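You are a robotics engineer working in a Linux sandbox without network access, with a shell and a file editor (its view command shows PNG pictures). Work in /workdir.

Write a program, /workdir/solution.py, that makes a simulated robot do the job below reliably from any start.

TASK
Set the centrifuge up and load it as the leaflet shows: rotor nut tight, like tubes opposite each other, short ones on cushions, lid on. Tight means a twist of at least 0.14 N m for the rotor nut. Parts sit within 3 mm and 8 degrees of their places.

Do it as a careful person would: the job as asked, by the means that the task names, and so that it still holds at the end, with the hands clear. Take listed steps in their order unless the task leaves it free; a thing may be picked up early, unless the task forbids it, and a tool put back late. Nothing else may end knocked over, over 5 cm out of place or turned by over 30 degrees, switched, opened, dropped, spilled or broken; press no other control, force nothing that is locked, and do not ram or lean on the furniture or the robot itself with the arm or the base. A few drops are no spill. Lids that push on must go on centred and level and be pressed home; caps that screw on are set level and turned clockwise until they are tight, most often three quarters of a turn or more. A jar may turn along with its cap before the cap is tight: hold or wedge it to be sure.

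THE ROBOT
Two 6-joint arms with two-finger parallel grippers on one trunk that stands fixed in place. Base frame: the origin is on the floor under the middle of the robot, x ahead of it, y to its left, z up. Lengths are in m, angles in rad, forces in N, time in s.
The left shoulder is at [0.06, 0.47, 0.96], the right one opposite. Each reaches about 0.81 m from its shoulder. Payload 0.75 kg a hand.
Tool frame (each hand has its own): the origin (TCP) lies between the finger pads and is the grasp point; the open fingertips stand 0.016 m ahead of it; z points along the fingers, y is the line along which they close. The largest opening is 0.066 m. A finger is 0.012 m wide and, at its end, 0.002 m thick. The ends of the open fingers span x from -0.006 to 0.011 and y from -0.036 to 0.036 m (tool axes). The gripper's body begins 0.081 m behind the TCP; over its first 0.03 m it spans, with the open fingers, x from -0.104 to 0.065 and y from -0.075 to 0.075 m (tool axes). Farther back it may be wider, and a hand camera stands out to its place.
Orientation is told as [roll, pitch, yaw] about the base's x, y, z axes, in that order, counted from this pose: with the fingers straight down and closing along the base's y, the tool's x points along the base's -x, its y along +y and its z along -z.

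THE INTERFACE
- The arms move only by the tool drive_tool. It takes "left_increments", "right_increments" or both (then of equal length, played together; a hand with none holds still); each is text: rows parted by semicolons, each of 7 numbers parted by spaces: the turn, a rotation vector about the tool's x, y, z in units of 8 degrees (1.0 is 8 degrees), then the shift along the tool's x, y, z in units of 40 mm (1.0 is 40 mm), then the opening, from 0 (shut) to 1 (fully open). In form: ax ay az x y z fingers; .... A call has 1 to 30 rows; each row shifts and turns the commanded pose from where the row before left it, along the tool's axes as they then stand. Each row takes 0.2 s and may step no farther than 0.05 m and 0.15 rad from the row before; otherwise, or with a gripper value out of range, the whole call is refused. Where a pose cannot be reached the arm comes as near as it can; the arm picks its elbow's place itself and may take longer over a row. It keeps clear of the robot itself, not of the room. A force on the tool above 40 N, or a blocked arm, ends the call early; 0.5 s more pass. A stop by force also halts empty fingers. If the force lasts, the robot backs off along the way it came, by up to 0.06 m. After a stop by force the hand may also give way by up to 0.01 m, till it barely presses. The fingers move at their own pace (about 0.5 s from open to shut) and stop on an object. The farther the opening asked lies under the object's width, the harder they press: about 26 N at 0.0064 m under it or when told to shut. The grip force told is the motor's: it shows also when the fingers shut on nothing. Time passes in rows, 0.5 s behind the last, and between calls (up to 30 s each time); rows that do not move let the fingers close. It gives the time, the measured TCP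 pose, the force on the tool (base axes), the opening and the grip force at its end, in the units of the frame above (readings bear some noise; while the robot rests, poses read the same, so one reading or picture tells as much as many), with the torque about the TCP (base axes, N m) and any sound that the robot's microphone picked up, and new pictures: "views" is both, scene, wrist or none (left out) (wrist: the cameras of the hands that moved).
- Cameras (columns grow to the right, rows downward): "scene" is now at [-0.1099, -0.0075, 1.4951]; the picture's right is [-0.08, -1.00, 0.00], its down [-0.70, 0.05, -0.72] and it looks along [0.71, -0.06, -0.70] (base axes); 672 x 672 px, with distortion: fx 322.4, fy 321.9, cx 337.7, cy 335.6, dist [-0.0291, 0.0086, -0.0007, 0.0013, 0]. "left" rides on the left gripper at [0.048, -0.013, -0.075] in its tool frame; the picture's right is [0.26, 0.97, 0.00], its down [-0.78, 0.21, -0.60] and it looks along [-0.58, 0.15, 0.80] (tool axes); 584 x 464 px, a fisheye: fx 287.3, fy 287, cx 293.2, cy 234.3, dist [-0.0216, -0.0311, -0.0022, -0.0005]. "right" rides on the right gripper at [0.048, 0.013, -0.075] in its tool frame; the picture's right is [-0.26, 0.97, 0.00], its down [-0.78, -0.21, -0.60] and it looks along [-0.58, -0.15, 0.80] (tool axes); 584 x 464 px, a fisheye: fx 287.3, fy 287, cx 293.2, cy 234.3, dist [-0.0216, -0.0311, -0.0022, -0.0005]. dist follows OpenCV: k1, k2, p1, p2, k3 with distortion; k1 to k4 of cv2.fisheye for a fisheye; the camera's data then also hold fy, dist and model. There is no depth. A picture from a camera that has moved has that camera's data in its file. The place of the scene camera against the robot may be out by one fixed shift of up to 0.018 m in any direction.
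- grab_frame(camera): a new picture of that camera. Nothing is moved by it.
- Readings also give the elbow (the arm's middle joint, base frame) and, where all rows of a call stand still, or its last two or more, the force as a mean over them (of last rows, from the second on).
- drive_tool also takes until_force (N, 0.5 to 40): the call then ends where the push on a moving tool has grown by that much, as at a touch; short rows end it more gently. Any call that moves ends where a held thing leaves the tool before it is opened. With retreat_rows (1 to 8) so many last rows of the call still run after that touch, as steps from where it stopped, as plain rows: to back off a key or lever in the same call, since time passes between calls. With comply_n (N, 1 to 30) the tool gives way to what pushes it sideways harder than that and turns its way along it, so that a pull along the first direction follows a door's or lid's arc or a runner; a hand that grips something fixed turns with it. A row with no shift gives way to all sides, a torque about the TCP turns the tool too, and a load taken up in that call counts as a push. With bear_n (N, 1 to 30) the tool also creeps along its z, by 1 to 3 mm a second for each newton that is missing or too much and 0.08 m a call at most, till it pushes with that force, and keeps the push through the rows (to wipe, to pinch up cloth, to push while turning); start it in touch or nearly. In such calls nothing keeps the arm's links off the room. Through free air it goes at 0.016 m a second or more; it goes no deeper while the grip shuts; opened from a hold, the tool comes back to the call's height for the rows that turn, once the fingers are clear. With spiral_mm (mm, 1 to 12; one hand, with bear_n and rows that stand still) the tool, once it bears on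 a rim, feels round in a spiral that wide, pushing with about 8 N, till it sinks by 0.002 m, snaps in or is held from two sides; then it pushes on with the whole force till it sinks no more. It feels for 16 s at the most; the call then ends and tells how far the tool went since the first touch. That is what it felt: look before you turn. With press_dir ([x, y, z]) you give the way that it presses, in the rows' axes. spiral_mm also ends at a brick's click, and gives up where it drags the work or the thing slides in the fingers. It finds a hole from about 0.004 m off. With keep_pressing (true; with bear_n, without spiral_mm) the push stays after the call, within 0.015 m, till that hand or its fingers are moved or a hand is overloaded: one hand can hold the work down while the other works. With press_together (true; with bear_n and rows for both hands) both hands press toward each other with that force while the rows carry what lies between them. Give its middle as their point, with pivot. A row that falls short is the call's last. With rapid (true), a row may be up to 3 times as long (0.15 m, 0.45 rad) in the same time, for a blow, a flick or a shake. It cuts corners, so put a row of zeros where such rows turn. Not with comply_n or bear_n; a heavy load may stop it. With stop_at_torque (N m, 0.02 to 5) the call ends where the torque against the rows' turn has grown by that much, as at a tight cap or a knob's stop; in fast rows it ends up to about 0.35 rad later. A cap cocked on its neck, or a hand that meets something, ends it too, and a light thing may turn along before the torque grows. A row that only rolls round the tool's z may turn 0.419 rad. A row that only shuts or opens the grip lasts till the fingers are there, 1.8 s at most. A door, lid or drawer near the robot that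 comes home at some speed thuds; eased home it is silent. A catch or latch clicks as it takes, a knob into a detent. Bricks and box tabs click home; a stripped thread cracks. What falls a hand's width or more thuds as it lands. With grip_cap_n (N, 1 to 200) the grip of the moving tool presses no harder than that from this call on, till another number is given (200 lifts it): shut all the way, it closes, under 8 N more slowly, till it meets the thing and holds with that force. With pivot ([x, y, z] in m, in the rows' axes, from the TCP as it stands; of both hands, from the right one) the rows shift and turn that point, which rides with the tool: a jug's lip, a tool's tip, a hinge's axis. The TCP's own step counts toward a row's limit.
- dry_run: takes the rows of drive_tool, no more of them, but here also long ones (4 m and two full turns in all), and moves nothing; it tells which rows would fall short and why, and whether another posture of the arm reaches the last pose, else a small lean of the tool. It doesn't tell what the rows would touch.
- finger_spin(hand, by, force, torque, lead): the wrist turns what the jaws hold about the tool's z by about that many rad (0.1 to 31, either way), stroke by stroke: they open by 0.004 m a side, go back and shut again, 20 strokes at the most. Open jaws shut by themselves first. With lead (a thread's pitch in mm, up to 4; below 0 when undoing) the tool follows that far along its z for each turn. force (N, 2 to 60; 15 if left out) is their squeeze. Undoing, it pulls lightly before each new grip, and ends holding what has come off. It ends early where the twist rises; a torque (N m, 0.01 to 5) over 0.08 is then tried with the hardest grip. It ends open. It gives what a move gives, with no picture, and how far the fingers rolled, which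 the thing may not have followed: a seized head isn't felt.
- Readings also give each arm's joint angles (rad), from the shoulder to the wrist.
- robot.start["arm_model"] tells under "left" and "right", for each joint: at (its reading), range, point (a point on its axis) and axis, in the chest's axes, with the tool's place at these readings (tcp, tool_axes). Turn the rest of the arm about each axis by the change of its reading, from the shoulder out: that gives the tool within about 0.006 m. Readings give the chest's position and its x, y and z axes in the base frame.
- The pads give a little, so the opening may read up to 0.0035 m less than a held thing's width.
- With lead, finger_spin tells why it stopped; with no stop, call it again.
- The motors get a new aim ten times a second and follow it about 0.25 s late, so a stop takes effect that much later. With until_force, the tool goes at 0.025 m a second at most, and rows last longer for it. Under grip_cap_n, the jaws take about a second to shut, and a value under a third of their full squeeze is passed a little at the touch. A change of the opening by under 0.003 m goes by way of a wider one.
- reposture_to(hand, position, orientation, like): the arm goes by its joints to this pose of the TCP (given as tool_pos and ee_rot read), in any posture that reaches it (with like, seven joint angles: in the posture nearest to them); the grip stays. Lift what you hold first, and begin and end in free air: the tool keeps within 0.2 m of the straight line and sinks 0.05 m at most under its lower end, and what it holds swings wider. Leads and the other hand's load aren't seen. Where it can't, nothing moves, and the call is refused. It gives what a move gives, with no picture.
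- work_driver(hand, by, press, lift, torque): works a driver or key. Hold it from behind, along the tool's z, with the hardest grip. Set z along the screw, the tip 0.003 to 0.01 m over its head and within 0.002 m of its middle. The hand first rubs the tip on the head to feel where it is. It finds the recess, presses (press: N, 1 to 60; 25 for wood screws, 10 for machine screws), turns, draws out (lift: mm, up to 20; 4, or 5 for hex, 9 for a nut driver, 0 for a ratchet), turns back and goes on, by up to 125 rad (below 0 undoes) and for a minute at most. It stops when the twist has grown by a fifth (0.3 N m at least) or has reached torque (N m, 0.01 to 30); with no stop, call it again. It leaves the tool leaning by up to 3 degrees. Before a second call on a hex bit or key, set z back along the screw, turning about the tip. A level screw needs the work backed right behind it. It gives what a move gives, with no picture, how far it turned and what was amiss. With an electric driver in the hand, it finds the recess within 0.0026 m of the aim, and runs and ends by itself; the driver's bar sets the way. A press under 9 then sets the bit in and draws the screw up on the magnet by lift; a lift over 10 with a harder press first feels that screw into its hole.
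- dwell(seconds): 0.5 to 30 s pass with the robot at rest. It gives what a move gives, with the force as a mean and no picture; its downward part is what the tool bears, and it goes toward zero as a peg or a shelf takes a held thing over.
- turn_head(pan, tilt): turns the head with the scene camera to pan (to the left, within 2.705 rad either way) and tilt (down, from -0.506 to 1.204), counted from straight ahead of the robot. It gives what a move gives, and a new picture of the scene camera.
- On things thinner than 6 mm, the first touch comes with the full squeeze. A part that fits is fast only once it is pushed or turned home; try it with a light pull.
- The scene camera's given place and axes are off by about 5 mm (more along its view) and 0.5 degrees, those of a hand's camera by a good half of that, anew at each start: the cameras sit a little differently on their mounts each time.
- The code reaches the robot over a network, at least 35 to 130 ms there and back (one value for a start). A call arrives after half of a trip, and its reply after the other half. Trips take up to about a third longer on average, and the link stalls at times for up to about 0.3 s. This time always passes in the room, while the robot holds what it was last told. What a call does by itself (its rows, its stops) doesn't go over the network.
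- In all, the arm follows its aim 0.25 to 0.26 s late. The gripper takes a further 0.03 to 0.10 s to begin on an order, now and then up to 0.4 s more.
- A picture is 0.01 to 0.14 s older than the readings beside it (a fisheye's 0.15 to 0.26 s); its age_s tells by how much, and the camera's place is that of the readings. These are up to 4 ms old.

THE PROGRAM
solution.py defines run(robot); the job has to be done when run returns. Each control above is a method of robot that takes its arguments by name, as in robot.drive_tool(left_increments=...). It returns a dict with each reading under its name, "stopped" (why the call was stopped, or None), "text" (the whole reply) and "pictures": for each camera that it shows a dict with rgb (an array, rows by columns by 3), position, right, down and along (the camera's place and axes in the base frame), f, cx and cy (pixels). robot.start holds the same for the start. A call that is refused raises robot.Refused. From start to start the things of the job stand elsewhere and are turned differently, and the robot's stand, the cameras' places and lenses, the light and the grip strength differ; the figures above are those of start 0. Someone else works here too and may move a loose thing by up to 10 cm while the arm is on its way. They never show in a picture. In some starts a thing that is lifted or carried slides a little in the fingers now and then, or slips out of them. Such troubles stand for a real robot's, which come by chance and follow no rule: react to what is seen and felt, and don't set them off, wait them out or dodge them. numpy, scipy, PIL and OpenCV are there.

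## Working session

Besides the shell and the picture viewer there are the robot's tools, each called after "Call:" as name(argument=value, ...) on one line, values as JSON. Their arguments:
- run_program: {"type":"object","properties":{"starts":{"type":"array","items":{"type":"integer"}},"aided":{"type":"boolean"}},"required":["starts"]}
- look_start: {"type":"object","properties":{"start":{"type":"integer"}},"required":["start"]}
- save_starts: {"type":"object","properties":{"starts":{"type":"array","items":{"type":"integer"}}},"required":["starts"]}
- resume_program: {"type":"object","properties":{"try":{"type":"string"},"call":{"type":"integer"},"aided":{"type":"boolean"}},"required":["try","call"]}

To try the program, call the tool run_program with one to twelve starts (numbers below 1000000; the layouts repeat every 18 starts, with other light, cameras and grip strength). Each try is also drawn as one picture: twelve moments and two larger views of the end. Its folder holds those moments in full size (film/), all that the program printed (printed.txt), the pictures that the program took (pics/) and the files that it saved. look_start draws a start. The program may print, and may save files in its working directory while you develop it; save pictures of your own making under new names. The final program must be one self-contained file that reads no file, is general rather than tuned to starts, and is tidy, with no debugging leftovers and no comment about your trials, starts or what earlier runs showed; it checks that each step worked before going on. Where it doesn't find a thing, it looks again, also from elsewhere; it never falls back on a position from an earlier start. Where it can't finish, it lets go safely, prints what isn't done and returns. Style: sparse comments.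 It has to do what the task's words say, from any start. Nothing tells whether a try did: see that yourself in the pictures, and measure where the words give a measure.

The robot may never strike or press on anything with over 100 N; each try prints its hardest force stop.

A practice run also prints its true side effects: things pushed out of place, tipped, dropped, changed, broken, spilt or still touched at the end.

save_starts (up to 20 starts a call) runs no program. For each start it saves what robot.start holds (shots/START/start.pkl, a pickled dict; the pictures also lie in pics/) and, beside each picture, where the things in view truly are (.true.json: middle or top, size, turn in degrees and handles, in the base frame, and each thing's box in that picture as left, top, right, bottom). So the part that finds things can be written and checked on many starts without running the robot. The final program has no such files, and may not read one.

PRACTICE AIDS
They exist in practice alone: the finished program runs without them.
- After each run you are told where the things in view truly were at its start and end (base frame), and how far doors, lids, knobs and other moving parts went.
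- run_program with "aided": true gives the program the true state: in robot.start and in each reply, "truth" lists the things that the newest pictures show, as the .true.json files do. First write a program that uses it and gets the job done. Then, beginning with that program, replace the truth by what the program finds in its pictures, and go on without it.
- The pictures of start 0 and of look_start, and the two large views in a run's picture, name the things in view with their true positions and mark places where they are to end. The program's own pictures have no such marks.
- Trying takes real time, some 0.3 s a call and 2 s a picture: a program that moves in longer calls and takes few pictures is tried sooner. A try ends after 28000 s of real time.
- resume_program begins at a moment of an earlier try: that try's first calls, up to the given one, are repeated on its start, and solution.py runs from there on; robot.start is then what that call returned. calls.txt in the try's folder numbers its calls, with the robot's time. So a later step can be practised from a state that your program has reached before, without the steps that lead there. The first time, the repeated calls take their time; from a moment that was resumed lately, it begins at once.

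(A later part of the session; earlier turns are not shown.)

```bash
cd /workdir; cat src/p5_bench.py src/p6_plan.py
```

```text
# ---------------------------------------------------------------- what stands on the table

def likeness(view, kind, T):
    """How well the best blob of a picture fits a part in a pose, and that blob."""
    middle = carry(T, kind.middle)
    blobs = view.blobs(kind.hue)
    if not blobs or view.at(view.blind, view.project(middle)):
        return 0.0, None
    expected = Blob(view.project(carry(T, kind.patch)))
    size = np.linalg.norm(expected.axes)
    leeway = view.f[0] * (0.012 + 0.005 / norm(middle - pos(view.T))) + 0.15 * size
    misfits = [(norm(b.middle - expected.middle) / leeway) ** 2
               + (np.linalg.norm(b.axes - expected.axes) / (0.16 * size + 0.5)) ** 2 for b in blobs]
    return np.exp(-min(misfits)) * min(1, size / 8), blobs[int(np.argmin(misfits))]


class Bench:
    def __init__(self):
        self.machine, self.leaflet, self.trays, self.parts = Part(None, None), None, [], []
        self.missed = []

    def all(self, kind, seated=False):
        return [p for p in self.parts if p.kind is kind and p.seated == seated]

    def floor(self, points):
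        """The height of the surface under points."""
        height = np.zeros(np.shape(points)[:-1])
        for tray in self.trays:
            height[(abs(carry(inv(tray), points)[..., :2]) < TRAY_HALF).all(-1)] = TRAY_FLOOR
        P = carry(inv(self.machine.T), points)[..., :2]
        height[(abs(P - BODY_MIDDLE) < BODY_HALF).all(-1)] = DECK
        height[norm(P) < BOWL] = SHAFT_TOP if self.all(ROTOR, True) else BOWL_FLOOR
        return TABLE + height

    def off_wall(self, points):
        """How far points are from the wall along the right end of the table."""
        return points[..., 1] - self.machine.T[1, 3] + HALF_TABLE

    def gap(self, points, without=(), limit=0.03):
        """How far points are from everything but the table top, up to a limit."""
        P = np.reshape(points, (-1, 3))
        gap = np.minimum(np.minimum(box_gap(P[:, 0] - 0.17, P[:, 2] - 0.9), self.off_wall(P)), limit)
        if self.leaflet is not None:
            gap = np.minimum(gap, leaflet_gap(carry(inv(self.leaflet), P)))
        low = np.flatnonzero(P[:, 2] < TABLE + 0.165 + limit)
        solids = ([(self.machine.T, 0.24, machine_gap)] + [(tray, 0.2, tray_gap) for tray in self.trays]
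                  + [(p.T, np.hypot(p.kind.radius, p.kind.length), p.kind.gap) for p in self.parts if p not in without])
        P = P[low]
        squares = (P ** 2).sum(1)
        for T, reach, solid in solids:
            near = squares - 2 * P @ pos(T) + pos(T) @ pos(T) < (reach + limit) ** 2
            if near.any():
                gap[low[near]] = np.minimum(gap[low[near]], solid(carry(inv(T), P[near])))
        return gap.reshape(np.shape(points)[:-1])

    def casing(self, eye):
        """What shows of the centrifuge itself."""
        return deck_outline(eye) if self.all(ROTOR, True) else machine_outline(eye)

    def rotor_showing(self, eye):
        E, T = rotor_outline(eye), inv(self.machine.T) @ self.all(ROTOR, True)[0].T
        return E[seen_through(placed(T, E), carry(T, eye), RECESS - 2 * MM, DECK)]

    def landmark(self, eye):
        """The outline that the seats are found by: the centrifuge's, then that of its rim and its rotor."""
        for rotor in self.all(ROTOR, True):
            T = inv(self.machine.T) @ rotor.T
            return np.vstack([rim_outline(eye), placed(T, self.rotor_showing(carry(inv(T), eye)))])
        return machine_outline(eye)

    def rotor_turn(self):
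        return heading(inv(self.machine.T) @ self.all(ROTOR, True)[0].T)

    def turn_rotor(self, by):
        """The rotor turns freely on the spindle and takes its load along."""
        M, rotor = self.machine.T, self.all(ROTOR, True)[0]
        rotor.T = M @ move(0, 0, ROTOR_FOOT) @ rz(self.rotor_turn() + by)
        for part in (p for p in self.parts if p.seated and p.kind.lies):
            part.T = M @ rz(by) @ inv(M) @ part.T

    def in_sight(self, view, part):
        return (not view.at(view.blind, view.project(part.middle()))
                and self.gap(np.linspace(part.middle(), pos(view.T), 60), [part]).min() > 0)

    def shaded(self, point, eyes):
        """Whether the centrifuge's casing hides a point on the table from each of some places."""
        share = np.clip((TABLE + DECK - point[2]) / np.maximum(eyes[..., 2:] - point[2], MM), 0, 1)
        crossing = carry(inv(self.machine.T), point + share * (eyes - point))[..., :2]
        return (abs(crossing - BODY_MIDDLE) < BODY_HALF).all(-1) & (self.floor(point) < TABLE + TRAY_RIM)

    def unhidden(self, view, part):
        """A picture without the places where other things stand in front of a part."""
        def away(thing):
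            return norm(thing.middle() - pos(view.T))

        hulls = [hull for p in self.parts if p is not part and p.kind.radius < 0.05 and away(p) < away(part) for hull in p.hulls()]
        if machine_gap(carry(inv(self.machine.T), np.linspace(pos(part.T), pos(view.T), 40))).min() < 0 and not self.aboard(part):
            hulls.append(carry(self.machine.T, BODY_CORNERS))
        return view.without(hulls)

    def aboard(self, part):
        return self.floor(part.middle()) > TABLE + TRAY_RIM

    def forget(self, part):
        self.parts.remove(part)
        self.missed.append(part)

    def guesses(self, view, blob, kind):
        """Poses in which a part could rest so as to show as a blob."""
        rests = [(kind.middle[2], [np.eye(4)])]
        if kind.lies:
            rests.append((kind.radius, rz(np.arange(12 if kind.length > 0.03 else 6) * 30 * DEG) @ ry(np.pi / 2)))
        for (height, turns), level in itertools.product(rests, (0, TRAY_FLOOR, BOWL_FLOOR, SHAFT_TOP, DECK)):
            P = view.on_level(blob.middle, TABLE + level + height)
            size = blob.area * (norm(P - pos(view.T)) / view.f[0]) ** 2 / (np.ptp(kind.patch[:, 0]) * np.ptp(kind.patch, axis=0)[1:])
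            if (size.max() > 0.4 and size.min() < 2 and abs(self.floor(P) - TABLE - level) < MM and 0.23 < P[0] < 0.85
                    and self.gap(P, self.all(ROTOR, True)) > min(kind.grip_radius, height) / 2):
                for R in turns:
                    T = move(P) @ R @ move(-kind.middle)
                    yield move(P - view.on_level(Blob(view.project(carry(T, kind.patch))).middle, P[2])) @ T

    def find(self, views, kind, least):
        """Adds the parts of a kind that the pictures show and that are not yet known."""
        known = [likeness(view, p.kind, p.T) for view in views for p in self.parts if p.kind.hue == kind.hue]
        used, options, found = {blob for score, blob in known if score > 0.1}, [], []
        for view in views:
            for blob in view.blobs(kind.hue):
                guesses = [] if blob in used else [(likeness(view, kind, T)[0], T) for T in self.guesses(view, blob, kind)]
                guesses.sort(key=lambda guess: -guess[0] * (1 + axis(guess[1])[2]))
                options += [(T, [likeness(v, kind, T) for v in views]) for score, T in guesses[:3] if score > 0.25]
        while options:
            scores = [sum(s for s, blob in marks if blob not in used) * (0.75 + 0.25 * axis(T)[2]) for T, marks in options]
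            T, marks = options.pop(int(np.argmax(scores)))
            surplus = sum(p.kind is kind for p in self.parts) >= kind.count
            if max(scores) < least * (1 + 0.1 * len(views) * surplus):
                break
            part = Part(kind, T)
            seen = [(v, blob) for v, (s, blob) in zip(views, marks) if s > 0.1 and blob not in used]
            used |= {blob for _, blob in seen}
            matched = self.refine(sorted((v for v, _ in seen), key=lambda v: norm(pos(v.T) - pos(T)))[:3], part, 6 * MM)
            part.score = max(scores), matched  #D
            misled = sum(p.kind is kind and norm(p.middle() - part.middle()) < 0.012 for p in self.missed)
            if misled < 3 and self.gap(part.middle(), self.all(ROTOR, True)) > 2 * MM:
                self.parts.append(part)
                found.append(part)
        return found

    def refine(self, views, part, reach):
        """Fits a resting part to pictures. Returns the share of its outline that was matched."""
        kind, about, shifts = part.kind, move(part.middle()), steps(reach, max(reach / 6, 1.5 * MM))
        if part.lying():
            turns = steps(1.5 if kind is CUSHION else np.pi, 0.1)
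            part.T = search(views, kind.outline, part.T, grid(0, 0, turns, shifts[::2], shifts[::2], 0), about)
        elif kind is not ROTOR and axis(part.T)[2] > np.cos(8 * DEG):
            part.T = about @ move(-kind.middle)
        turns = steps(0.52, 0.08) if kind is ROTOR else 0
        T = search(views, part.outline, part.T, grid(0, 0, turns, shifts, shifts, 0), about)
        sway = 5 if kind is ROTOR else 0 if kind in TUBES or part.lying() else 1.5
        part.T, matched = fit(views, part.outline, T, spread([sway, sway, 10], [5, 5, 1.5]), move(carry(T, kind.middle)))
        if len(views) == 1 and kind.radius < 0.05:
            self.ground(part, pos(views[0].T))
        return matched

    def ground(self, part, eye):
        """One picture tells the distance badly: slides a part along the line of sight onto the surface under it."""
        middle, kind = part.middle(), part.kind
        drop = middle[2] - self.floor(middle) - (kind.radius if part.lying() else kind.middle[2])
        if abs(drop) < 0.012 and not self.aboard(part):
            part.T = move(np.clip(drop, -5 * MM, 5 * MM) * (middle - eye) / max(eye[2] - middle[2], 0.05)) @ part.T


# ---------------------------------------------------------------- choosing grips, ways and viewpoints

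TILTS, TURNS = steps(130 * DEG, 5 * DEG), np.arange(24) * 15 * DEG
EASY, HOPELESS = 5, 45
GAPE, CARRY_HEIGHT = 0.010, TABLE + 0.14


class Seat:
    """A part's place on a host. Heights count up its axis: the rims that it passes on its way in, where it is let go,
    and how far in it must have got by then. Seated, it is out of sight up to sunk."""

    def __init__(self, kind, host, local, rims, release, enough, sunk=0.0, gape=0.008):
        self.kind, self.host, self.local, self.part = kind, host, local, None
        self.rims, self.release, self.enough, self.sunk, self.gape = rims, release, enough, sunk, gape

    def pose(self, height=0.0):
        return self.host.T @ self.local @ move(0, 0, height)

    def offset(self, part):
        return pos(inv(self.pose()) @ part.T)

    def showing(self, height):
        def outline(eye):
            E = self.kind.outline(eye)
            E[:, 6:] *= self.kind is not CUSHION
            return E[E[:, 2] + height > self.sunk - MM] if self.sunk else E
        return outline


class Stopover(Seat):
    """A place to stand a part on for a while."""

    def __init__(self, kind, point):
        super().__init__(kind, Part(None, move(point)), np.eye(4), (0.0,), -0.007, 0.006, gape=0.022)


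class Bed(Stopover):
    """A place to lay a fallen part down on, turned so that it can be taken by its top."""


def first(option):
    return option[0]


def raised(T, floor):
    """Tool poses, lifted a little where the fingertips would touch a surface."""
    tips = carry(T, finger_hulls(0.02)[0][:4])[..., 2].min(-1)
    return move(0, 0, np.clip(floor + 2 * MM - tips, 0, 4 * MM)) @ T


def grips(kind):
    """The tool in a part's frame, for all tilts about the line of the pads and all turns round the part."""
    return raised(move(0, 0, kind.grip_height) @ rz(TURNS) @ ry(np.pi - TILTS[:, None]) @ move(-PAD), 0)


def awkward(kind):
    """A cost for each tilt of the grip: the hand's camera should see a slim part a little from the side."""
    tilts = TILTS[:, None] / DEG - 22 * kind.lies
    return np.minimum((tilts / 45) ** 2, 2.9) + (tilts < -6 - 6 * kind.lies)


def strain(q, care=1.0):
    """The cost of a posture. With more care it shuns the stretched arm, which steers badly."""
    nearness, spare_reach = np.minimum(q - LOW, HIGH - q), 2 * FORE * (1 - np.cos((q[..., 2] - CRANK) / 2))
    cost = (3 * np.exp(-np.maximum(nearness, 0) / 0.08).sum(-1) + care * np.exp(-spare_reach / 0.009)
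            + 0.1 * abs(q[..., 3]) + 0.05 * abs(q[..., 5]))
    return np.where(nearness.min(-1) > 0, cost, np.inf)


def standoff(T):
    """The pose from which the camera sees a grip's place from clear above everything."""
    back = T @ move(0, 0, -0.1 / np.maximum(-axis(T)[..., 2], 0.6))
    return move(0, 0, np.maximum(0.02, CARRY_HEIGHT + 0.02 - back[..., 2, 3])) @ back


class Planner:
    def __init__(self, bench):
        self.bench, self.failed = bench, []

    def crowding(self, arm, poses, opening, without):
        """Grows from 0 to 10 as the hand's margin to its surroundings is used up."""
        P = hand_points(arm.side, opening)
        margin = 3 * MM + 0.08 * np.minimum(0.0165 - P[:, 2], 0.12)
        W = carry(poses, P)
        gap = np.minimum(self.bench.gap(W, without, 0.013), W[..., 2] - TABLE + 2 * MM)
        return 10 * np.maximum(1 - gap / margin, 0).max(-1) ** 2

    def cost(self, arm, stages, opening, without=(), extra=0.0, care=1.0):
        cost = np.max([strain(arm.joints(T), care) for T in stages], 0) + extra
        for T in stages:
            hopeful = cost < HOPELESS
            if hopeful.any():
                cost[hopeful] += self.crowding(arm, T[hopeful], opening, without)
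        return cost

    def grasps(self, part):
        T = part.T @ grips(part.kind)
        return raised(T, self.bench.floor(part.middle())) if part.lying() else T

    def pick_costs(self, arm, part, without=()):
        T = self.grasps(part)
        extra = (0.3 * strain(arm.joints(move(0, 0, 0.06) @ T)) + np.where(axis(T)[..., 2] < -0.2, 0, np.inf)
                 + 30 * np.maximum(abs(T[..., 2, 1]) - abs(axis(part.T)[2]) * 0.2, 0) ** 2)
        for view in (move(0, 0, 0.028) @ T, standoff(T)):
            extra += 5 * self.bench.shaded(part.middle(), pos(view @ arm.mount))
        extra += 1000 * np.maximum(0.012 - self.bench.off_wall(carry(standoff(T), np.vstack(hand_hulls(arm.side, 0)[-5:]))).min(-1), 0)
        for failed in self.failed:
            extra += 3 * np.exp(-(norm(pos(T @ arm.mount) - pos(failed @ arm.mount)) / 0.04) ** 2)
        if part.kind is ROTOR:
            extra[:, abs(wrap(TURNS + 90 * DEG, 60 * DEG)) > DEG] = np.inf
        return self.cost(arm, [T], part.kind.opening, [part, *without], extra)

    def hold_costs(self, arm, seat, holds, without):
        stages = [seat.pose(height) @ holds for height in (max(seat.release, 0), seat.rims[0] + 0.02)]
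        upturned = np.where(axis(stages[0])[..., 2] < -0.2, 0, np.inf)
        return self.cost(arm, stages, 2 * seat.kind.grip_radius + seat.gape, without, upturned, 10)

    def put_costs(self, arm, seat, without):
        """What each grip will cost at a seat, where the part may be turned about its axis."""
        if isinstance(seat, Bed):
            return awkward(seat.kind) * 0.1
        period = 4 if seat.kind is ROTOR else 1
        cost = self.hold_costs(arm, seat, grips(seat.kind), without).reshape(len(TILTS), -1, period).min(1)
        return np.tile(cost, len(TURNS) // period) + awkward(seat.kind)

    def grip(self, arm, part, seat, inertia=0.05):
        """The cost and the tool pose of the best grip that takes a part to a seat."""
        T = self.grasps(part)
        cost = self.pick_costs(arm, part) + self.put_costs(arm, seat, [part])
        best = np.unravel_index(np.argmin(cost + inertia * abs(arm.joints(T) - arm.q).sum(-1)), cost.shape)
        return cost[best], T[best]

    def spin(self, arm, seat):
        """The cost and the turn about its axis with which the held part is best put in its seat."""
        spins = rz(TURNS[::4] if seat.kind is ROTOR else TURNS)
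        cost = self.hold_costs(arm, seat, spins @ inv(arm.hold), [arm.held])
        best = np.argmin(cost + 0.05 * abs(arm.joints(seat.pose() @ spins @ inv(arm.hold)) - arm.q).sum(-1))
        return cost[best], spins[best]

    def stopovers(self, part, deck=True):
        """Free places on the table, on the trays and on the corners of the centrifuge."""
        bench, M = self.bench, self.bench.machine.T
        front = max(tray[0, 3] for tray in bench.trays) - TRAY_HALF[0]
        P = pos(grid(0, 0, 0, front + np.arange(0.01, 0.37, 0.02), M[1, 3] + steps(0.52, 0.02), 0))
        P = P[(abs(P[:, 1] - M[1, 3]) > np.where(P[:, 0] > M[0, 3], 0.25, 0.17)) & (norm(P - part.middle() * [1, 1, 0]) > 0.13)]
        P[:, 2] = bench.floor(P)
        points = []
        for side in (P[:, 1] > M[1, 3], P[:, 1] < M[1, 3]):
            room = (bench.gap(P + 0.008 * UP, [part], part.kind.radius + 0.06) - 0.03 * norm(P - [0.42, M[1, 3], TABLE])) * side
            for _ in range(6):
                if room.max() > part.kind.radius:
                    points.append(P[room.argmax()])
                    room[norm(P - points[-1]) < 0.08] = 0
        if deck and part.kind.radius < 0.02:
            corners = carry(M, [[x, y, DECK] for x in (-0.094, 0.094) for y in (-0.094, 0.094)])
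            points += list(corners[bench.gap(corners + 0.022 * UP, [part]) > 0.02])
        return [Stopover(part.kind, point) for point in points]

    def relay(self, arms, part, onward=None, deck=True):
        """The cost, arm, part and place of the best move to somewhere from which a part is handier."""
        picks, options = {arm: self.pick_costs(arm, part) for arm in arms}, [(np.inf, None, part, None)]
        for place in self.stopovers(part, deck):
            there = Part(part.kind, place.pose())
            for arm in (a for a in arms if picks[a].min() < min(options, key=first)[0]):
                now = (picks[arm] + self.put_costs(arm, place, [part])).min()
                if now < min(options, key=first)[0]:
                    later = min((self.pick_costs(a, there, [part]) + (onward[a] if onward else awkward(part.kind))).min() for a in arms)
                    options.append((max(now, later) + 0.2 * min(now, later), arm, part, place))
        return min(options, key=first)

    def clearing(self, arms, part):
        """The best move of a neighbour that is in the way of taking a part."""
        near = [p for p in self.bench.parts if not p.seated and p is not part and norm(p.middle() - part.middle()) < 0.16]
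        tables = {arm: self.pick_costs(arm, part, near) + awkward(part.kind) + 0.02 * np.minimum(self.pick_costs(arm, part), 99) for arm in arms}
        arm = min(arms, key=lambda a: tables[a].min())
        T = self.grasps(part).reshape(-1, 4, 4)[tables[arm].argmin()]
        hand = carry(T, hand_points(arm.side, part.kind.opening))
        gap, blocker = min([(p.kind.gap(carry(inv(p.T), hand)).min(), p) for p in near] + [(0.01, None)], key=first)
        if blocker is None:
            return np.inf, None, part, None
        cost, *rest = self.relay(arms, blocker, deck=False)
        return max(cost, tables[arm].min()), *rest

    def turning(self, arms, part):
        """The best move that takes a fallen part from above and lays it down handier."""
        cost, arm = min(((self.pick_costs(arm, part).min(), arm) for arm in arms), key=first)
        points = [pos(place.pose()) for place in self.stopovers(part, False)]
        if not points:
            return np.inf, None, part, None
        room = self.bench.gap(np.array(points) + 0.008 * UP, [part], 0.07)
        return cost, arm, part, Bed(part.kind, points[np.argmin(0.1 * norm(points - SHOULDER[arm.side]) - room)])

    def face(self, arms, cushion):
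        """Either end of a fallen cushion may count as its top."""
        ends = [cushion.T, cushion.T @ move(0, 0, CUSHION.length) @ rx(np.pi)]
        costs = [min((self.pick_costs(arm, Part(CUSHION, T), [cushion]) + awkward(CUSHION))[abs(TILTS) < 1.1].min() for arm in arms) for T in ends]
        cushion.T = ends[np.argmin(costs)]

    def tables(self, arms, seats):
        """The loose parts for some seats, the cost by part, seat and arm, and the cost of each grip at the seats."""
        parts = [p for p in self.bench.parts if not p.seated and any(p.kind is seat.kind for seat in seats)]
        for cushion in (p for p in parts if p.kind is CUSHION and p.lying()):
            self.face(arms, cushion)
        picks = {(arm, part): self.pick_costs(arm, part) for arm in arms for part in parts}
        puts = {(arm, seat): self.put_costs(arm, seat, parts) for arm in arms for seat in seats}
        return parts, np.array([[[(picks[arm, part] + puts[arm, seat]).min() if part.kind is seat.kind else np.inf
                                  for arm in arms] for seat in seats] for part in parts]), puts

    def easiest_pair(self, arms, seats):
        """Which two opposite seats are filled most easily."""
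        _, costs, puts = self.tables(arms, seats)
        relayed = np.array([min(puts[arm, seat].min() for arm in arms) for seat in seats]) + 3
        costs = np.minimum(costs.min(2), relayed) ** 2
        note('pairs', costs ** 0.5)  #D
        return int(np.argmin(np.minimum(costs[0, :3] + costs[-1, 3:], costs[-1, :3] + costs[0, 3:])))

    def next_move(self, arms, seats):
        """The arm, part and place of the easiest move that brings the filling of some seats nearer."""
        parts, costs, puts = self.tables(arms, seats)
        match = [[part.kind is not seat.kind for seat in seats] for part in parts]
        pairs = zip(*linear_sum_assignment(np.minimum(costs.min(2), 15) + 100 * np.array(match)))
        i, j = min(((i, j) for i, j in pairs if not match[i][j]), key=lambda pair: costs[pair].min())
        options = [(costs[i, j].min(), arms[costs[i, j].argmin()], parts[i], seats[j])]
        if options[0][0] > EASY:
            cost, *rest = self.relay(arms, parts[i], {arm: puts[arm, seats[j]] for arm in arms})
            options.append((cost + 3, *rest))
        if min(options, key=first)[0] > EASY + 3:
            cost, *rest = self.clearing(arms, parts[i])
            options.append((cost + 5, *rest))
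            if parts[i].lying():
                cost, *rest = self.turning(arms, parts[i])
                options.append((cost + 9, *rest))
        note('options', parts[i].kind.name, pos(parts[i].T).round(3), [(round(o[0], 1), o[1] and o[1].side[0], o[2].kind.name, o[3] and pos(o[3].pose()).round(3).tolist()) for o in options])  #D
        cost, *best = min(options, key=first)
        if cost > HOPELESS:
            self.bench.forget(parts[i])
            raise Trouble('no hand can get at the %s' % parts[i].kind.name)
        return best

    def room_needed(self, arms):
        """How far the centrifuge must come forward for a hand to get at each part behind it."""
        bench, M = self.bench, self.bench.machine.T
        most = carry(M, BODY_CORNERS)[:, 0].min() - 0.19
        shifts = [shift for shift in (0, 0.02, 0.038, 0.055, 0.07, 0.085, 0.1) if shift < most + 0.005]
        shut_in = [p for p in bench.parts if p.middle()[0] > M[0, 3] + 0.05 and abs(p.middle()[1] - M[1, 3]) < 0.25]
        costs = {part: [] for part in shut_in}
        for shift in shifts:
            bench.machine.T = move(-shift, 0, 0) @ M
            if min(machine_gap(carry(inv(bench.machine.T), [p.middle() for p in bench.parts]))) < 0.02 and shift:
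                break
            for part in (p for p in shut_in if min(costs[p], default=np.inf) > EASY - 1):
                worse = Part(part.kind, move(2 * MM, 0, -MM) @ part.T)
                costs[part].append(min((self.pick_costs(arm, worse, bench.parts) + awkward(part.kind)).min() for arm in arms))
        bench.machine.T = M
        note('room', [(p.kind.name, np.round(c, 1).tolist()) for p, c in costs.items() if len(c) > 1])  #D
        needs = {part: shifts[np.argmin(np.array(c) + 50 * np.array(shifts[:len(c)]))] for part, c in costs.items()}
        return {part: shift for part, shift in needs.items() if shift and costs[part][0] > EASY + 1}

    def apart(self, arm, q, other, other_q):
        """The gap between two arms for each of the first one's postures, against all of the other's."""
        def cloud(a, joints):
            hand = carry(a.pose(joints), hand_points(a.side, a.opening)[::7])
            return np.concatenate([hand, a.forearm(joints)], 1), np.repeat([0.01, 0.045], [hand.shape[1], 7])

        (P, r), (Q, s) = cloud(arm, np.atleast_2d(q)), cloud(other, np.atleast_2d(other_q))
        return np.array([(cdist(points, Q.reshape(-1, 3)) - r[:, None] - np.tile(s, len(Q))).min() for points in P])

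    def headroom(self, arm, q):
        P = hand_points(arm.side, max(arm.opening, arm.grip * STROKE))[::2]
        if arm.held:
            P = np.vstack([P, carry(arm.hold, np.vstack(arm.held.kind.hulls))])
        W = carry(arm.pose(q), P)
        return np.minimum(self.bench.gap(W, [arm.held]), W[..., 2] - TABLE - 0.09).min(-1)

    def way(self, arm, goal):
        """Joint angles from here to a goal, arching as high as needed to clear everything."""
        s = np.linspace(0, 1, int(abs(goal - arm.q).max() / 0.06) + 4)[:, None]
        options = []
        for rise in (0, 0.08, 0.16, 0.28, 0.45):
            path = arm.q + s * (goal - arm.q) - rise * np.sqrt(4 * s * (1 - s)) * np.eye(6)[1]
            room = self.headroom(arm, path)
            options.append((room[1:-1].min(), path[1:]))
            if options[-1][0] >= min(0.025, room[0] - MM, room[-1] - MM):
                break
        return max(options, key=first)[1]

    def viewpoints(self, arm, target, distance):
        """Postures that show a point from clear above the table, and how steeply each looks down."""
        toward = target - SHOULDER[arm.side]
        turn, tilt, roll = np.array(list(itertools.product(steps(0.6, 0.3), np.arange(-0.45, 1.3, 0.15), steps(2.6, 0.65)))).T
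        R = aim(np.arctan2(toward[1], toward[0]) + turn, tilt) @ rz(roll)
        C = R @ arm.mount @ rx(0.12)
        q = arm.joints(move(target - pos(C) - distance * axis(C)) @ R)
        good = (slack(q) > 0.05) & (axis(C)[:, 2] < -0.5)
        P = carry(arm.pose(q[good]), hand_points(arm.side, STROKE)[::5])
        good[good] = ((P[..., 2].min(1) > CARRY_HEIGHT) & (self.bench.gap(P).min(1) > 0.029)
                      & (abs(P[..., 1]).max(1) < max(0.58, abs(target[1]) + 0.08)))
        return q[good], -axis(C)[good, 2]
```

```bash
cd /workdir; cat src/p7_see.py
```

```text
# ---------------------------------------------------------------- moving about and looking

def neutral(view, machine):
    """The camera's colour cast, from the grey bowl."""
    colour = np.median(view.at(view.rgb, view.project(carry(machine, hoop(0.06, BOWL_FLOOR, 60, ANY)[:, :3]))), 0)
    return colour / colour.mean()


def spot_machine(view, near, reach, swing):
    """The centrifuge's pose by its recess and its label, searched for round a pose."""
    shifts = grid(0, 0, 0, *(steps(r, 5 * MM if r > 0.15 else 4 * MM) for r in reach), 0)
    T = search([view], lambda eye: hoop(RECESS, DECK, 60, DARK), near, shifts)
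    return search([view], label_outline, T, grid(0, 0, steps(swing, 0.03), 0, 0, 0))


class Station:
    def __init__(self, robot):
        self.robot, self.bench = robot, Bench()
        self.planner, self.arms = Planner(self.bench), [Arm(robot, side) for side in SHOULDER]
        self.arms[0].twin, self.arms[1].twin = self.arms[::-1]
        self.scene_white, self.scene_fix, self.watcher = 1.0, np.eye(4), None

    def home(self, arm):
        return arm.joints(move(SHOULDER[arm.side] + [0.22, 0, 0.09]) @ aim(0, 0))

    def nearest(self, point):
        return min(self.arms, key=lambda arm: norm(point - SHOULDER[arm.side]))

    def travel(self, arm, goal, opening=None):
        twin = arm.twin
        for _ in range(2):
            path = self.planner.way(arm, np.clip(goal, LOW, HIGH))
            if self.planner.apart(arm, path[::2], twin, twin.q).min() < 0.04:
                twin.follow(self.planner.way(twin, self.home(twin)))
                self.watcher = None
            if opening is not None:
                arm.grip = opening / STROKE
            if not arm.follow(path, 0.7 if arm.held else 1.1):
                return
            self.lift(arm)
        raise Trouble('the %s arm was stopped on its way' % arm.side)

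    def lift(self, arm, first_step=0.01 * UP):
        T = move(first_step) @ arm.pose()
        lowest = carry(T @ arm.hold, np.vstack(arm.held.kind.hulls))[:, 2].min() if arm.held else T[2, 3] - 0.03
        arm.glide(T, move(0, 0, max(0.005, CARRY_HEIGHT - lowest)) @ T)

    def park(self, arm):
        if abs(arm.q - self.home(arm)).max() > 0.1:
            self.travel(arm, self.home(arm))

    def overview(self):
        view = View(self.robot.grab_frame(camera='scene')['pictures']['scene'], self.scene_white)
        view.T = self.scene_fix @ view.T
        return view.without([hull for arm in self.arms for hull in arm.hulls()])

    def wake(self):
        for arm in self.arms:
            arm.reposture(self.home(arm))
            arm.find_mount()

    def find_machine(self):
        for pan, tilt in ((0, 0.85), (0.3, 0.8), (-0.3, 0.8)):
            picture = self.robot.turn_head(pan=pan, tilt=tilt)['pictures']['scene']
            view = View(picture)
            T = spot_machine(view, move(0.45, 0, TABLE), (0.2, 0.4), np.pi)
            T, matched = fit([view], machine_outline, T, spread([0, 0, 5], [20, 20, 0]), spans=(4, 3, 2, 2))
            if matched > 0.6:
                self.bench.machine.T, self.scene_white = T, neutral(view, T)
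                return View(picture, self.scene_white)
        raise Trouble('the centrifuge was not found')

    def find_furniture(self, view):
        bench, y = self.bench, self.bench.machine.T[1, 3]
        shifts = steps(0.08, 8 * MM), steps(0.13, 8 * MM), 0
        bench.leaflet = search([view], leaflet_outline, move(0.77, y, TABLE), grid(0, 0, steps(0.28, 0.04), *shifts))
        turns = np.concatenate([steps(0.2, 0.04), steps(0.2, 0.04) + np.pi])
        bench.trays = [search([view], tray_outline, move(0.45, y + side, TABLE), grid(0, 0, turns, *shifts))
                       for side in (0.33, -0.33)]

    def calibrate(self):
        """Fits the arms' errors and the centrifuge's place to all sightings of it."""
        machine = self.bench.machine

        def residuals(x):
            M, found = move(x[0], x[1], TABLE) @ rz(x[2]), [(x[:2] - pos(machine.T)[:2]) / 0.02]
            for arm, errors in zip(self.arms, x[3:].reshape(2, -1)):
                found.append(errors / ERROR_SPREAD)
                if arm.sightings:
                    q, camera = map(np.array, zip(*arm.sightings))
                    miss = untwist(inv(M @ camera) @ true_pose(arm.side, q, errors) @ arm.mount)
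                    found.append((miss / spread(0.25, 1)).ravel())
            return np.concatenate(found)

        x = np.concatenate([pos(machine.T)[:2], [heading(machine.T)], *(arm.errors for arm in self.arms)])
        x = least_squares(residuals, x, loss='soft_l1', f_scale=2, x_scale=0.01, max_nfev=12).x
        machine.T = move(x[0], x[1], TABLE) @ rz(x[2])
        for arm, errors in zip(self.arms, x[3:].reshape(2, -1)):
            arm.errors = errors

    def get_bearings(self, arm):
        """Looks at the centrifuge from postures far apart, to learn what the arm's readings miss."""
        views, visited, machine = [], [], self.bench.machine
        for _ in range(10):
            q, steep = self.planner.viewpoints(arm, pos(machine.T) + 0.08 * UP, 0.24 if arm.sightings else 0.31)
            novelty = cdist(q * [3, 3, 2, 1, 1.5, 0.6], np.array(visited) * [3, 3, 2, 1, 1.5, 0.6]).min(1) if visited else -strain(q)
            visited.append(q[np.argmax(novelty - 0.4 * strain(q) - 0.05 * abs(q - arm.q).sum(1) + np.minimum(steep, 0.75) * 4)])
            self.travel(arm, visited[-1])
            view, reach = arm.look(), 0.17 if len(arm.sightings) < 2 else 0.05
            turns = steps(reach, 0.014)
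            T = search([view], machine_outline, machine.T, grid(turns, turns, steps(0.7 * reach, 0.03), 0, 0, steps(reach / 8, 0.02)), view.T)
            T, matched = fit([view], machine_outline, T, spread(4, 20), view.T, (12, 8, 6, 4, 3, 2, 2), machine.T)
            note('bearing', arm.side, round(matched, 2), len(view.outline(machine_outline, T)), six(inv(view.T) @ T @ inv(machine.T) @ view.T))  #D
            if matched > 0.85 and len(view.outline(machine_outline, T)) > 120:
                if not arm.sightings:
                    arm.white = neutral(view, T)
                else:
                    views.append((view, inv(T) @ view.T))
                arm.sightings.append((arm.q, inv(T) @ view.T))
                self.calibrate()
            if len(arm.sightings) >= 6:
                return views
        raise Trouble('the %s hand camera could not make out the centrifuge' % arm.side)

    def look_at(self, arm, target, distance, shun=()):
        q, steep = self.planner.viewpoints(arm, target, distance)
        if not len(q):
            return []
        cost = 4 * (1 - steep) + 0.3 * strain(q) + 0.1 * abs(q - arm.q).sum(1)
        for view in shun:
            cost += 2 * np.exp(-(norm(pos(arm.pose(q) @ arm.mount) - pos(view.T)) / 0.1) ** 2)
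        arm.fix = np.eye(4)
        self.travel(arm, q[cost.argmin()], None if arm.held else STROKE)
        return [arm.look()]

    def sweep(self, arm, shun=()):
        y, places = self.bench.machine.T[1, 3], ((0.64, 0.08), (0.65, 0.28), (0.62, 0.48), (0.38, 0.48), (0.38, 0.27))
        return [view for x, side in places
                for view in self.look_at(arm, np.array([x, y - MIRROR[arm.side] * side, TABLE]), 0.32, shun)]

    def survey(self):
        self.wake()
        scene = self.find_machine()
        self.find_furniture(scene)
        told, views, sightings = self.bench.machine.T, [], []
        for arm in self.arms:
            sightings += self.get_bearings(arm)
            self.park(self.arms[0])
        self.scene_fix = self.bench.machine.T @ inv(told)
        scene.T, self.bench.leaflet = self.scene_fix @ scene.T, self.scene_fix @ self.bench.leaflet
        for view, camera in sightings:
            view.T = self.bench.machine.T @ camera
        for arm in self.arms[::-1]:
            views += self.sweep(arm)
            self.park(arm)
        for i, tray in enumerate(self.scene_fix @ np.array(self.bench.trays)):
            near = [view for view in views if norm(pos(view.T) - pos(tray)) < 0.42]
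            self.bench.trays[i] = fit(near, tray_outline, tray, spread([0, 0, 3], [10, 10, 0]), spans=(10, 7, 5, 3))[0]
        for kind in KINDS:
            self.bench.find([scene, *views, *(view for view, _ in sightings)], kind, 0.6)
        note('machine', six(self.bench.machine.T), [(e.errors[18:] / MM).round(1) for e in self.arms])  #D
        for p in self.bench.parts: note('part', p.kind.name, np.round(p.score, 2), six(p.T))  #D

    def hunt(self, kind):
        """Looks for missing parts, first round where one was last, then all over the table."""
        bench, views = self.bench, []

        def searches():
            for last in [p.middle() for p in bench.missed if p.kind is kind][-1:] * 3:
                yield self.look_at(self.nearest(last), np.array([*last[:2], bench.floor(last)]), 0.3, views)
            for _ in range(2):
                for arm in self.arms:
                    yield self.sweep(arm, views) + self.look_at(arm, pos(bench.machine.T) + BOWL_FLOOR * UP, 0.3, views)
                    self.park(arm)
                    yield [self.overview()]
                bench.missed = []

        search_on = searches()
        while sum(p.kind is kind for p in bench.parts) < kind.count:
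            new = next(search_on, None)
            if new is None:
                raise Missing('the %s was not found' % kind.name)
            views += new
            for p in bench.find(views, kind, 0.5):  #D
                note('hunted', kind.name, len(views), six(p.T), p.score)  #D

    def notice(self, view, wanted):
        """Brings the other loose parts up to date with a picture."""
        bench = self.bench
        for i, tray in enumerate(bench.trays):
            if wanted.kind.radius < 0.02 and norm(carry(tray, [pos(cup) for cup in HOLDERS]) - wanted.middle()).min() < 0.1:
                T, matched = fit([view.without([h for p in bench.parts for h in p.hulls()])], tray_outline, tray,
                                 spread([0, 0, 1], [4, 4, 0]), move(wanted.middle()), (9, 6, 4, 3))
                note('  tray %.2f' % matched, six(inv(tray) @ T))  #D
                show('tray', view, tray_outline, T)  #D
                bench.trays[i] = T if matched > 0.4 else tray
        for part in [p for p in bench.parts if not p.seated and p is not wanted]:
            if norm(part.middle() - pos(view.T)) > 0.3 or not bench.in_sight(view, part):
                continue
            patch = view.project(carry(part.T, part.kind.patch))
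            if likeness(view, part.kind, part.T)[0] > 0.2 and part.kind.radius < 0.05:
                bench.refine([view], part, 3 * MM)
            elif not view.at(view.blind, patch).any():
                if view.at(view.mask(part.kind.hue), 0.7 * patch + 0.3 * patch.mean(0)).mean() < 0.1:
                    note('gone', part.kind.name, six(part.T))  #D
                    bench.forget(part)
        for kind in KINDS:
            if sum(p.kind is kind for p in bench.parts) < kind.count:
                for p in bench.find([view], kind, 0.5):  #D
                    note('new', kind.name, six(p.T), p.score)  #D

    def uncluttered(self, view):
        things = [p for p in self.bench.parts if p.kind not in (ROTOR, LID) and self.bench.aboard(p) or p.kind is ROTOR and not p.seated]
        return view.without([hull for p in things for hull in p.hulls()] + view.arm.twin.hulls())

    def anchor(self, view, shape):
        """Corrects a hand's pose by where its camera sees the centrifuge."""
        arm, M, clear = view.arm, self.bench.machine.T, self.uncluttered(view)
        T, matched = fit([clear], shape, M, spread(0.7, 3), view.T, (9, 6, 4, 3, 2, 2))
        if matched < 0.7:
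            turns = steps(0.045, 0.015)
            T = search([clear], shape, M, grid(turns, turns, turns[1::2], 0, 0, steps(0.008, 0.008)), view.T)
            T, matched = fit([clear], shape, T, spread(1, 4), view.T, prior=M)
        note('  anchor', shape.__name__[:4], arm.side, round(matched, 2), len(clear.outline(shape, T)), six(inv(view.T) @ T @ inv(M) @ view.T))  #D
        if shape.__name__ == 'landmark': show('anchor', clear, shape, T)  #D
        if matched < 0.55 or len(clear.outline(shape, T)) < 40:
            return False
        arm.correct(M @ inv(T))
        view.T = M @ inv(T) @ view.T
        return True

    def track(self, rotor, views):
        """Finds how the rotor is turned on its spindle."""
        bench, shifts = self.bench, steps(2 * MM, 2 * MM)
        for view in views:
            self.anchor(view, bench.casing)
        clear = [self.uncluttered(view) for view in views]
        T = search(clear, bench.rotor_showing, rotor.T, grid(0, 0, steps(30 * DEG, DEG), shifts, shifts, 0), sigma=spread(6, 2))
        T, matched = fit(clear, bench.rotor_showing, T, spread([0.5, 0.5, 5], 1.5), spans=(4, 3, 2, 2))
        note('  track %.2f' % matched, [len(v.outline(bench.rotor_showing, T)) for v in clear], six(inv(rotor.T) @ T), '%.1f' % (bench.rotor_turn() / DEG))  #D
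        bench.turn_rotor(heading(inv(rotor.T) @ T) if matched > 0.4 else 0)

    def relocate(self, arm, near):
        """Finds the centrifuge anew once it has moved, and takes along what is in it."""
        bench, views = self.bench, []
        for reach in (0.03, 0.11, 0.11):
            views += self.look_at(arm, pos(near) + 0.08 * UP, 0.26 + reach / 2, views)
            for view in views[-1:]:
                view = view.without(arm.twin.hulls() + (arm.twin.held.hulls() if arm.twin.held else []))
                T = spot_machine(view, near, (reach, reach), 0.6)
                T, matched = fit([view], bench.casing, T, spread([1, 1, 5], [10, 10, 3]), spans=(9, 6, 4, 3, 2, 2))
                note('relocate', round(matched, 2), six(inv(bench.machine.T) @ T))  #D
                if matched > 0.6:
                    shift = move(*pos(T)[:2], TABLE) @ rz(heading(T)) @ inv(bench.machine.T)
                    for part in [p for p in bench.parts if bench.aboard(p) and p is not arm.twin.held] + [bench.machine]:
                        part.T = shift @ part.T
                    return
        raise Trouble('the centrifuge was lost from sight')

    def watch(self, arm, busy):
        """Brings an idle arm to where its camera sees the other hand's work from the side, clear of its postures."""
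        target, across = pos(self.bench.machine.T) + DECK * UP, arm.twin.pose(busy[-1])[:3, 1]
        q, steep = map(np.concatenate, zip(*(self.planner.viewpoints(arm, target, d) for d in (0.27, 0.32, 0.38, 0.45))))
        line_of_sight = target - pos(arm.pose(q) @ arm.mount)
        cost = (6 * abs(steep - 0.7) + 0.3 * strain(q) + 0.15 * abs(q - arm.q).sum(1) + 15 * norm(line_of_sight)
                + 8 * norm(pos(arm.pose(q)) - SHOULDER[arm.side]) - 3 * np.minimum(abs(unit(line_of_sight) @ across), 0.5))
        q = q[np.argsort(cost)]
        busy = np.vstack([busy, self.planner.way(arm.twin, busy[0])[::3]])
        for goal in (goal for goal in q if self.planner.apart(arm, goal, arm.twin, busy)[0] > 0.055):
            if abs(goal - arm.q).max() > 0.15 or self.watcher is not arm:
                arm.fix = np.eye(4)
                self.travel(arm, goal, STROKE)
            self.watcher = arm
            return
        note('no watcher')  #D
        self.watcher = None
        self.park(arm)

    def sight(self, arm, own=None):
        """Pictures of the bowl from a working hand and from the watching one, each set right by the centrifuge."""
        views = [own or arm.look()] + ([arm.twin.look()] if self.watcher is arm.twin else [])
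        for rotor in self.bench.all(ROTOR, True):
            self.track(rotor, views)
        return [view if view.arm is arm else view.without(arm.hulls()) for view in views if self.anchor(view, self.bench.landmark)]
```

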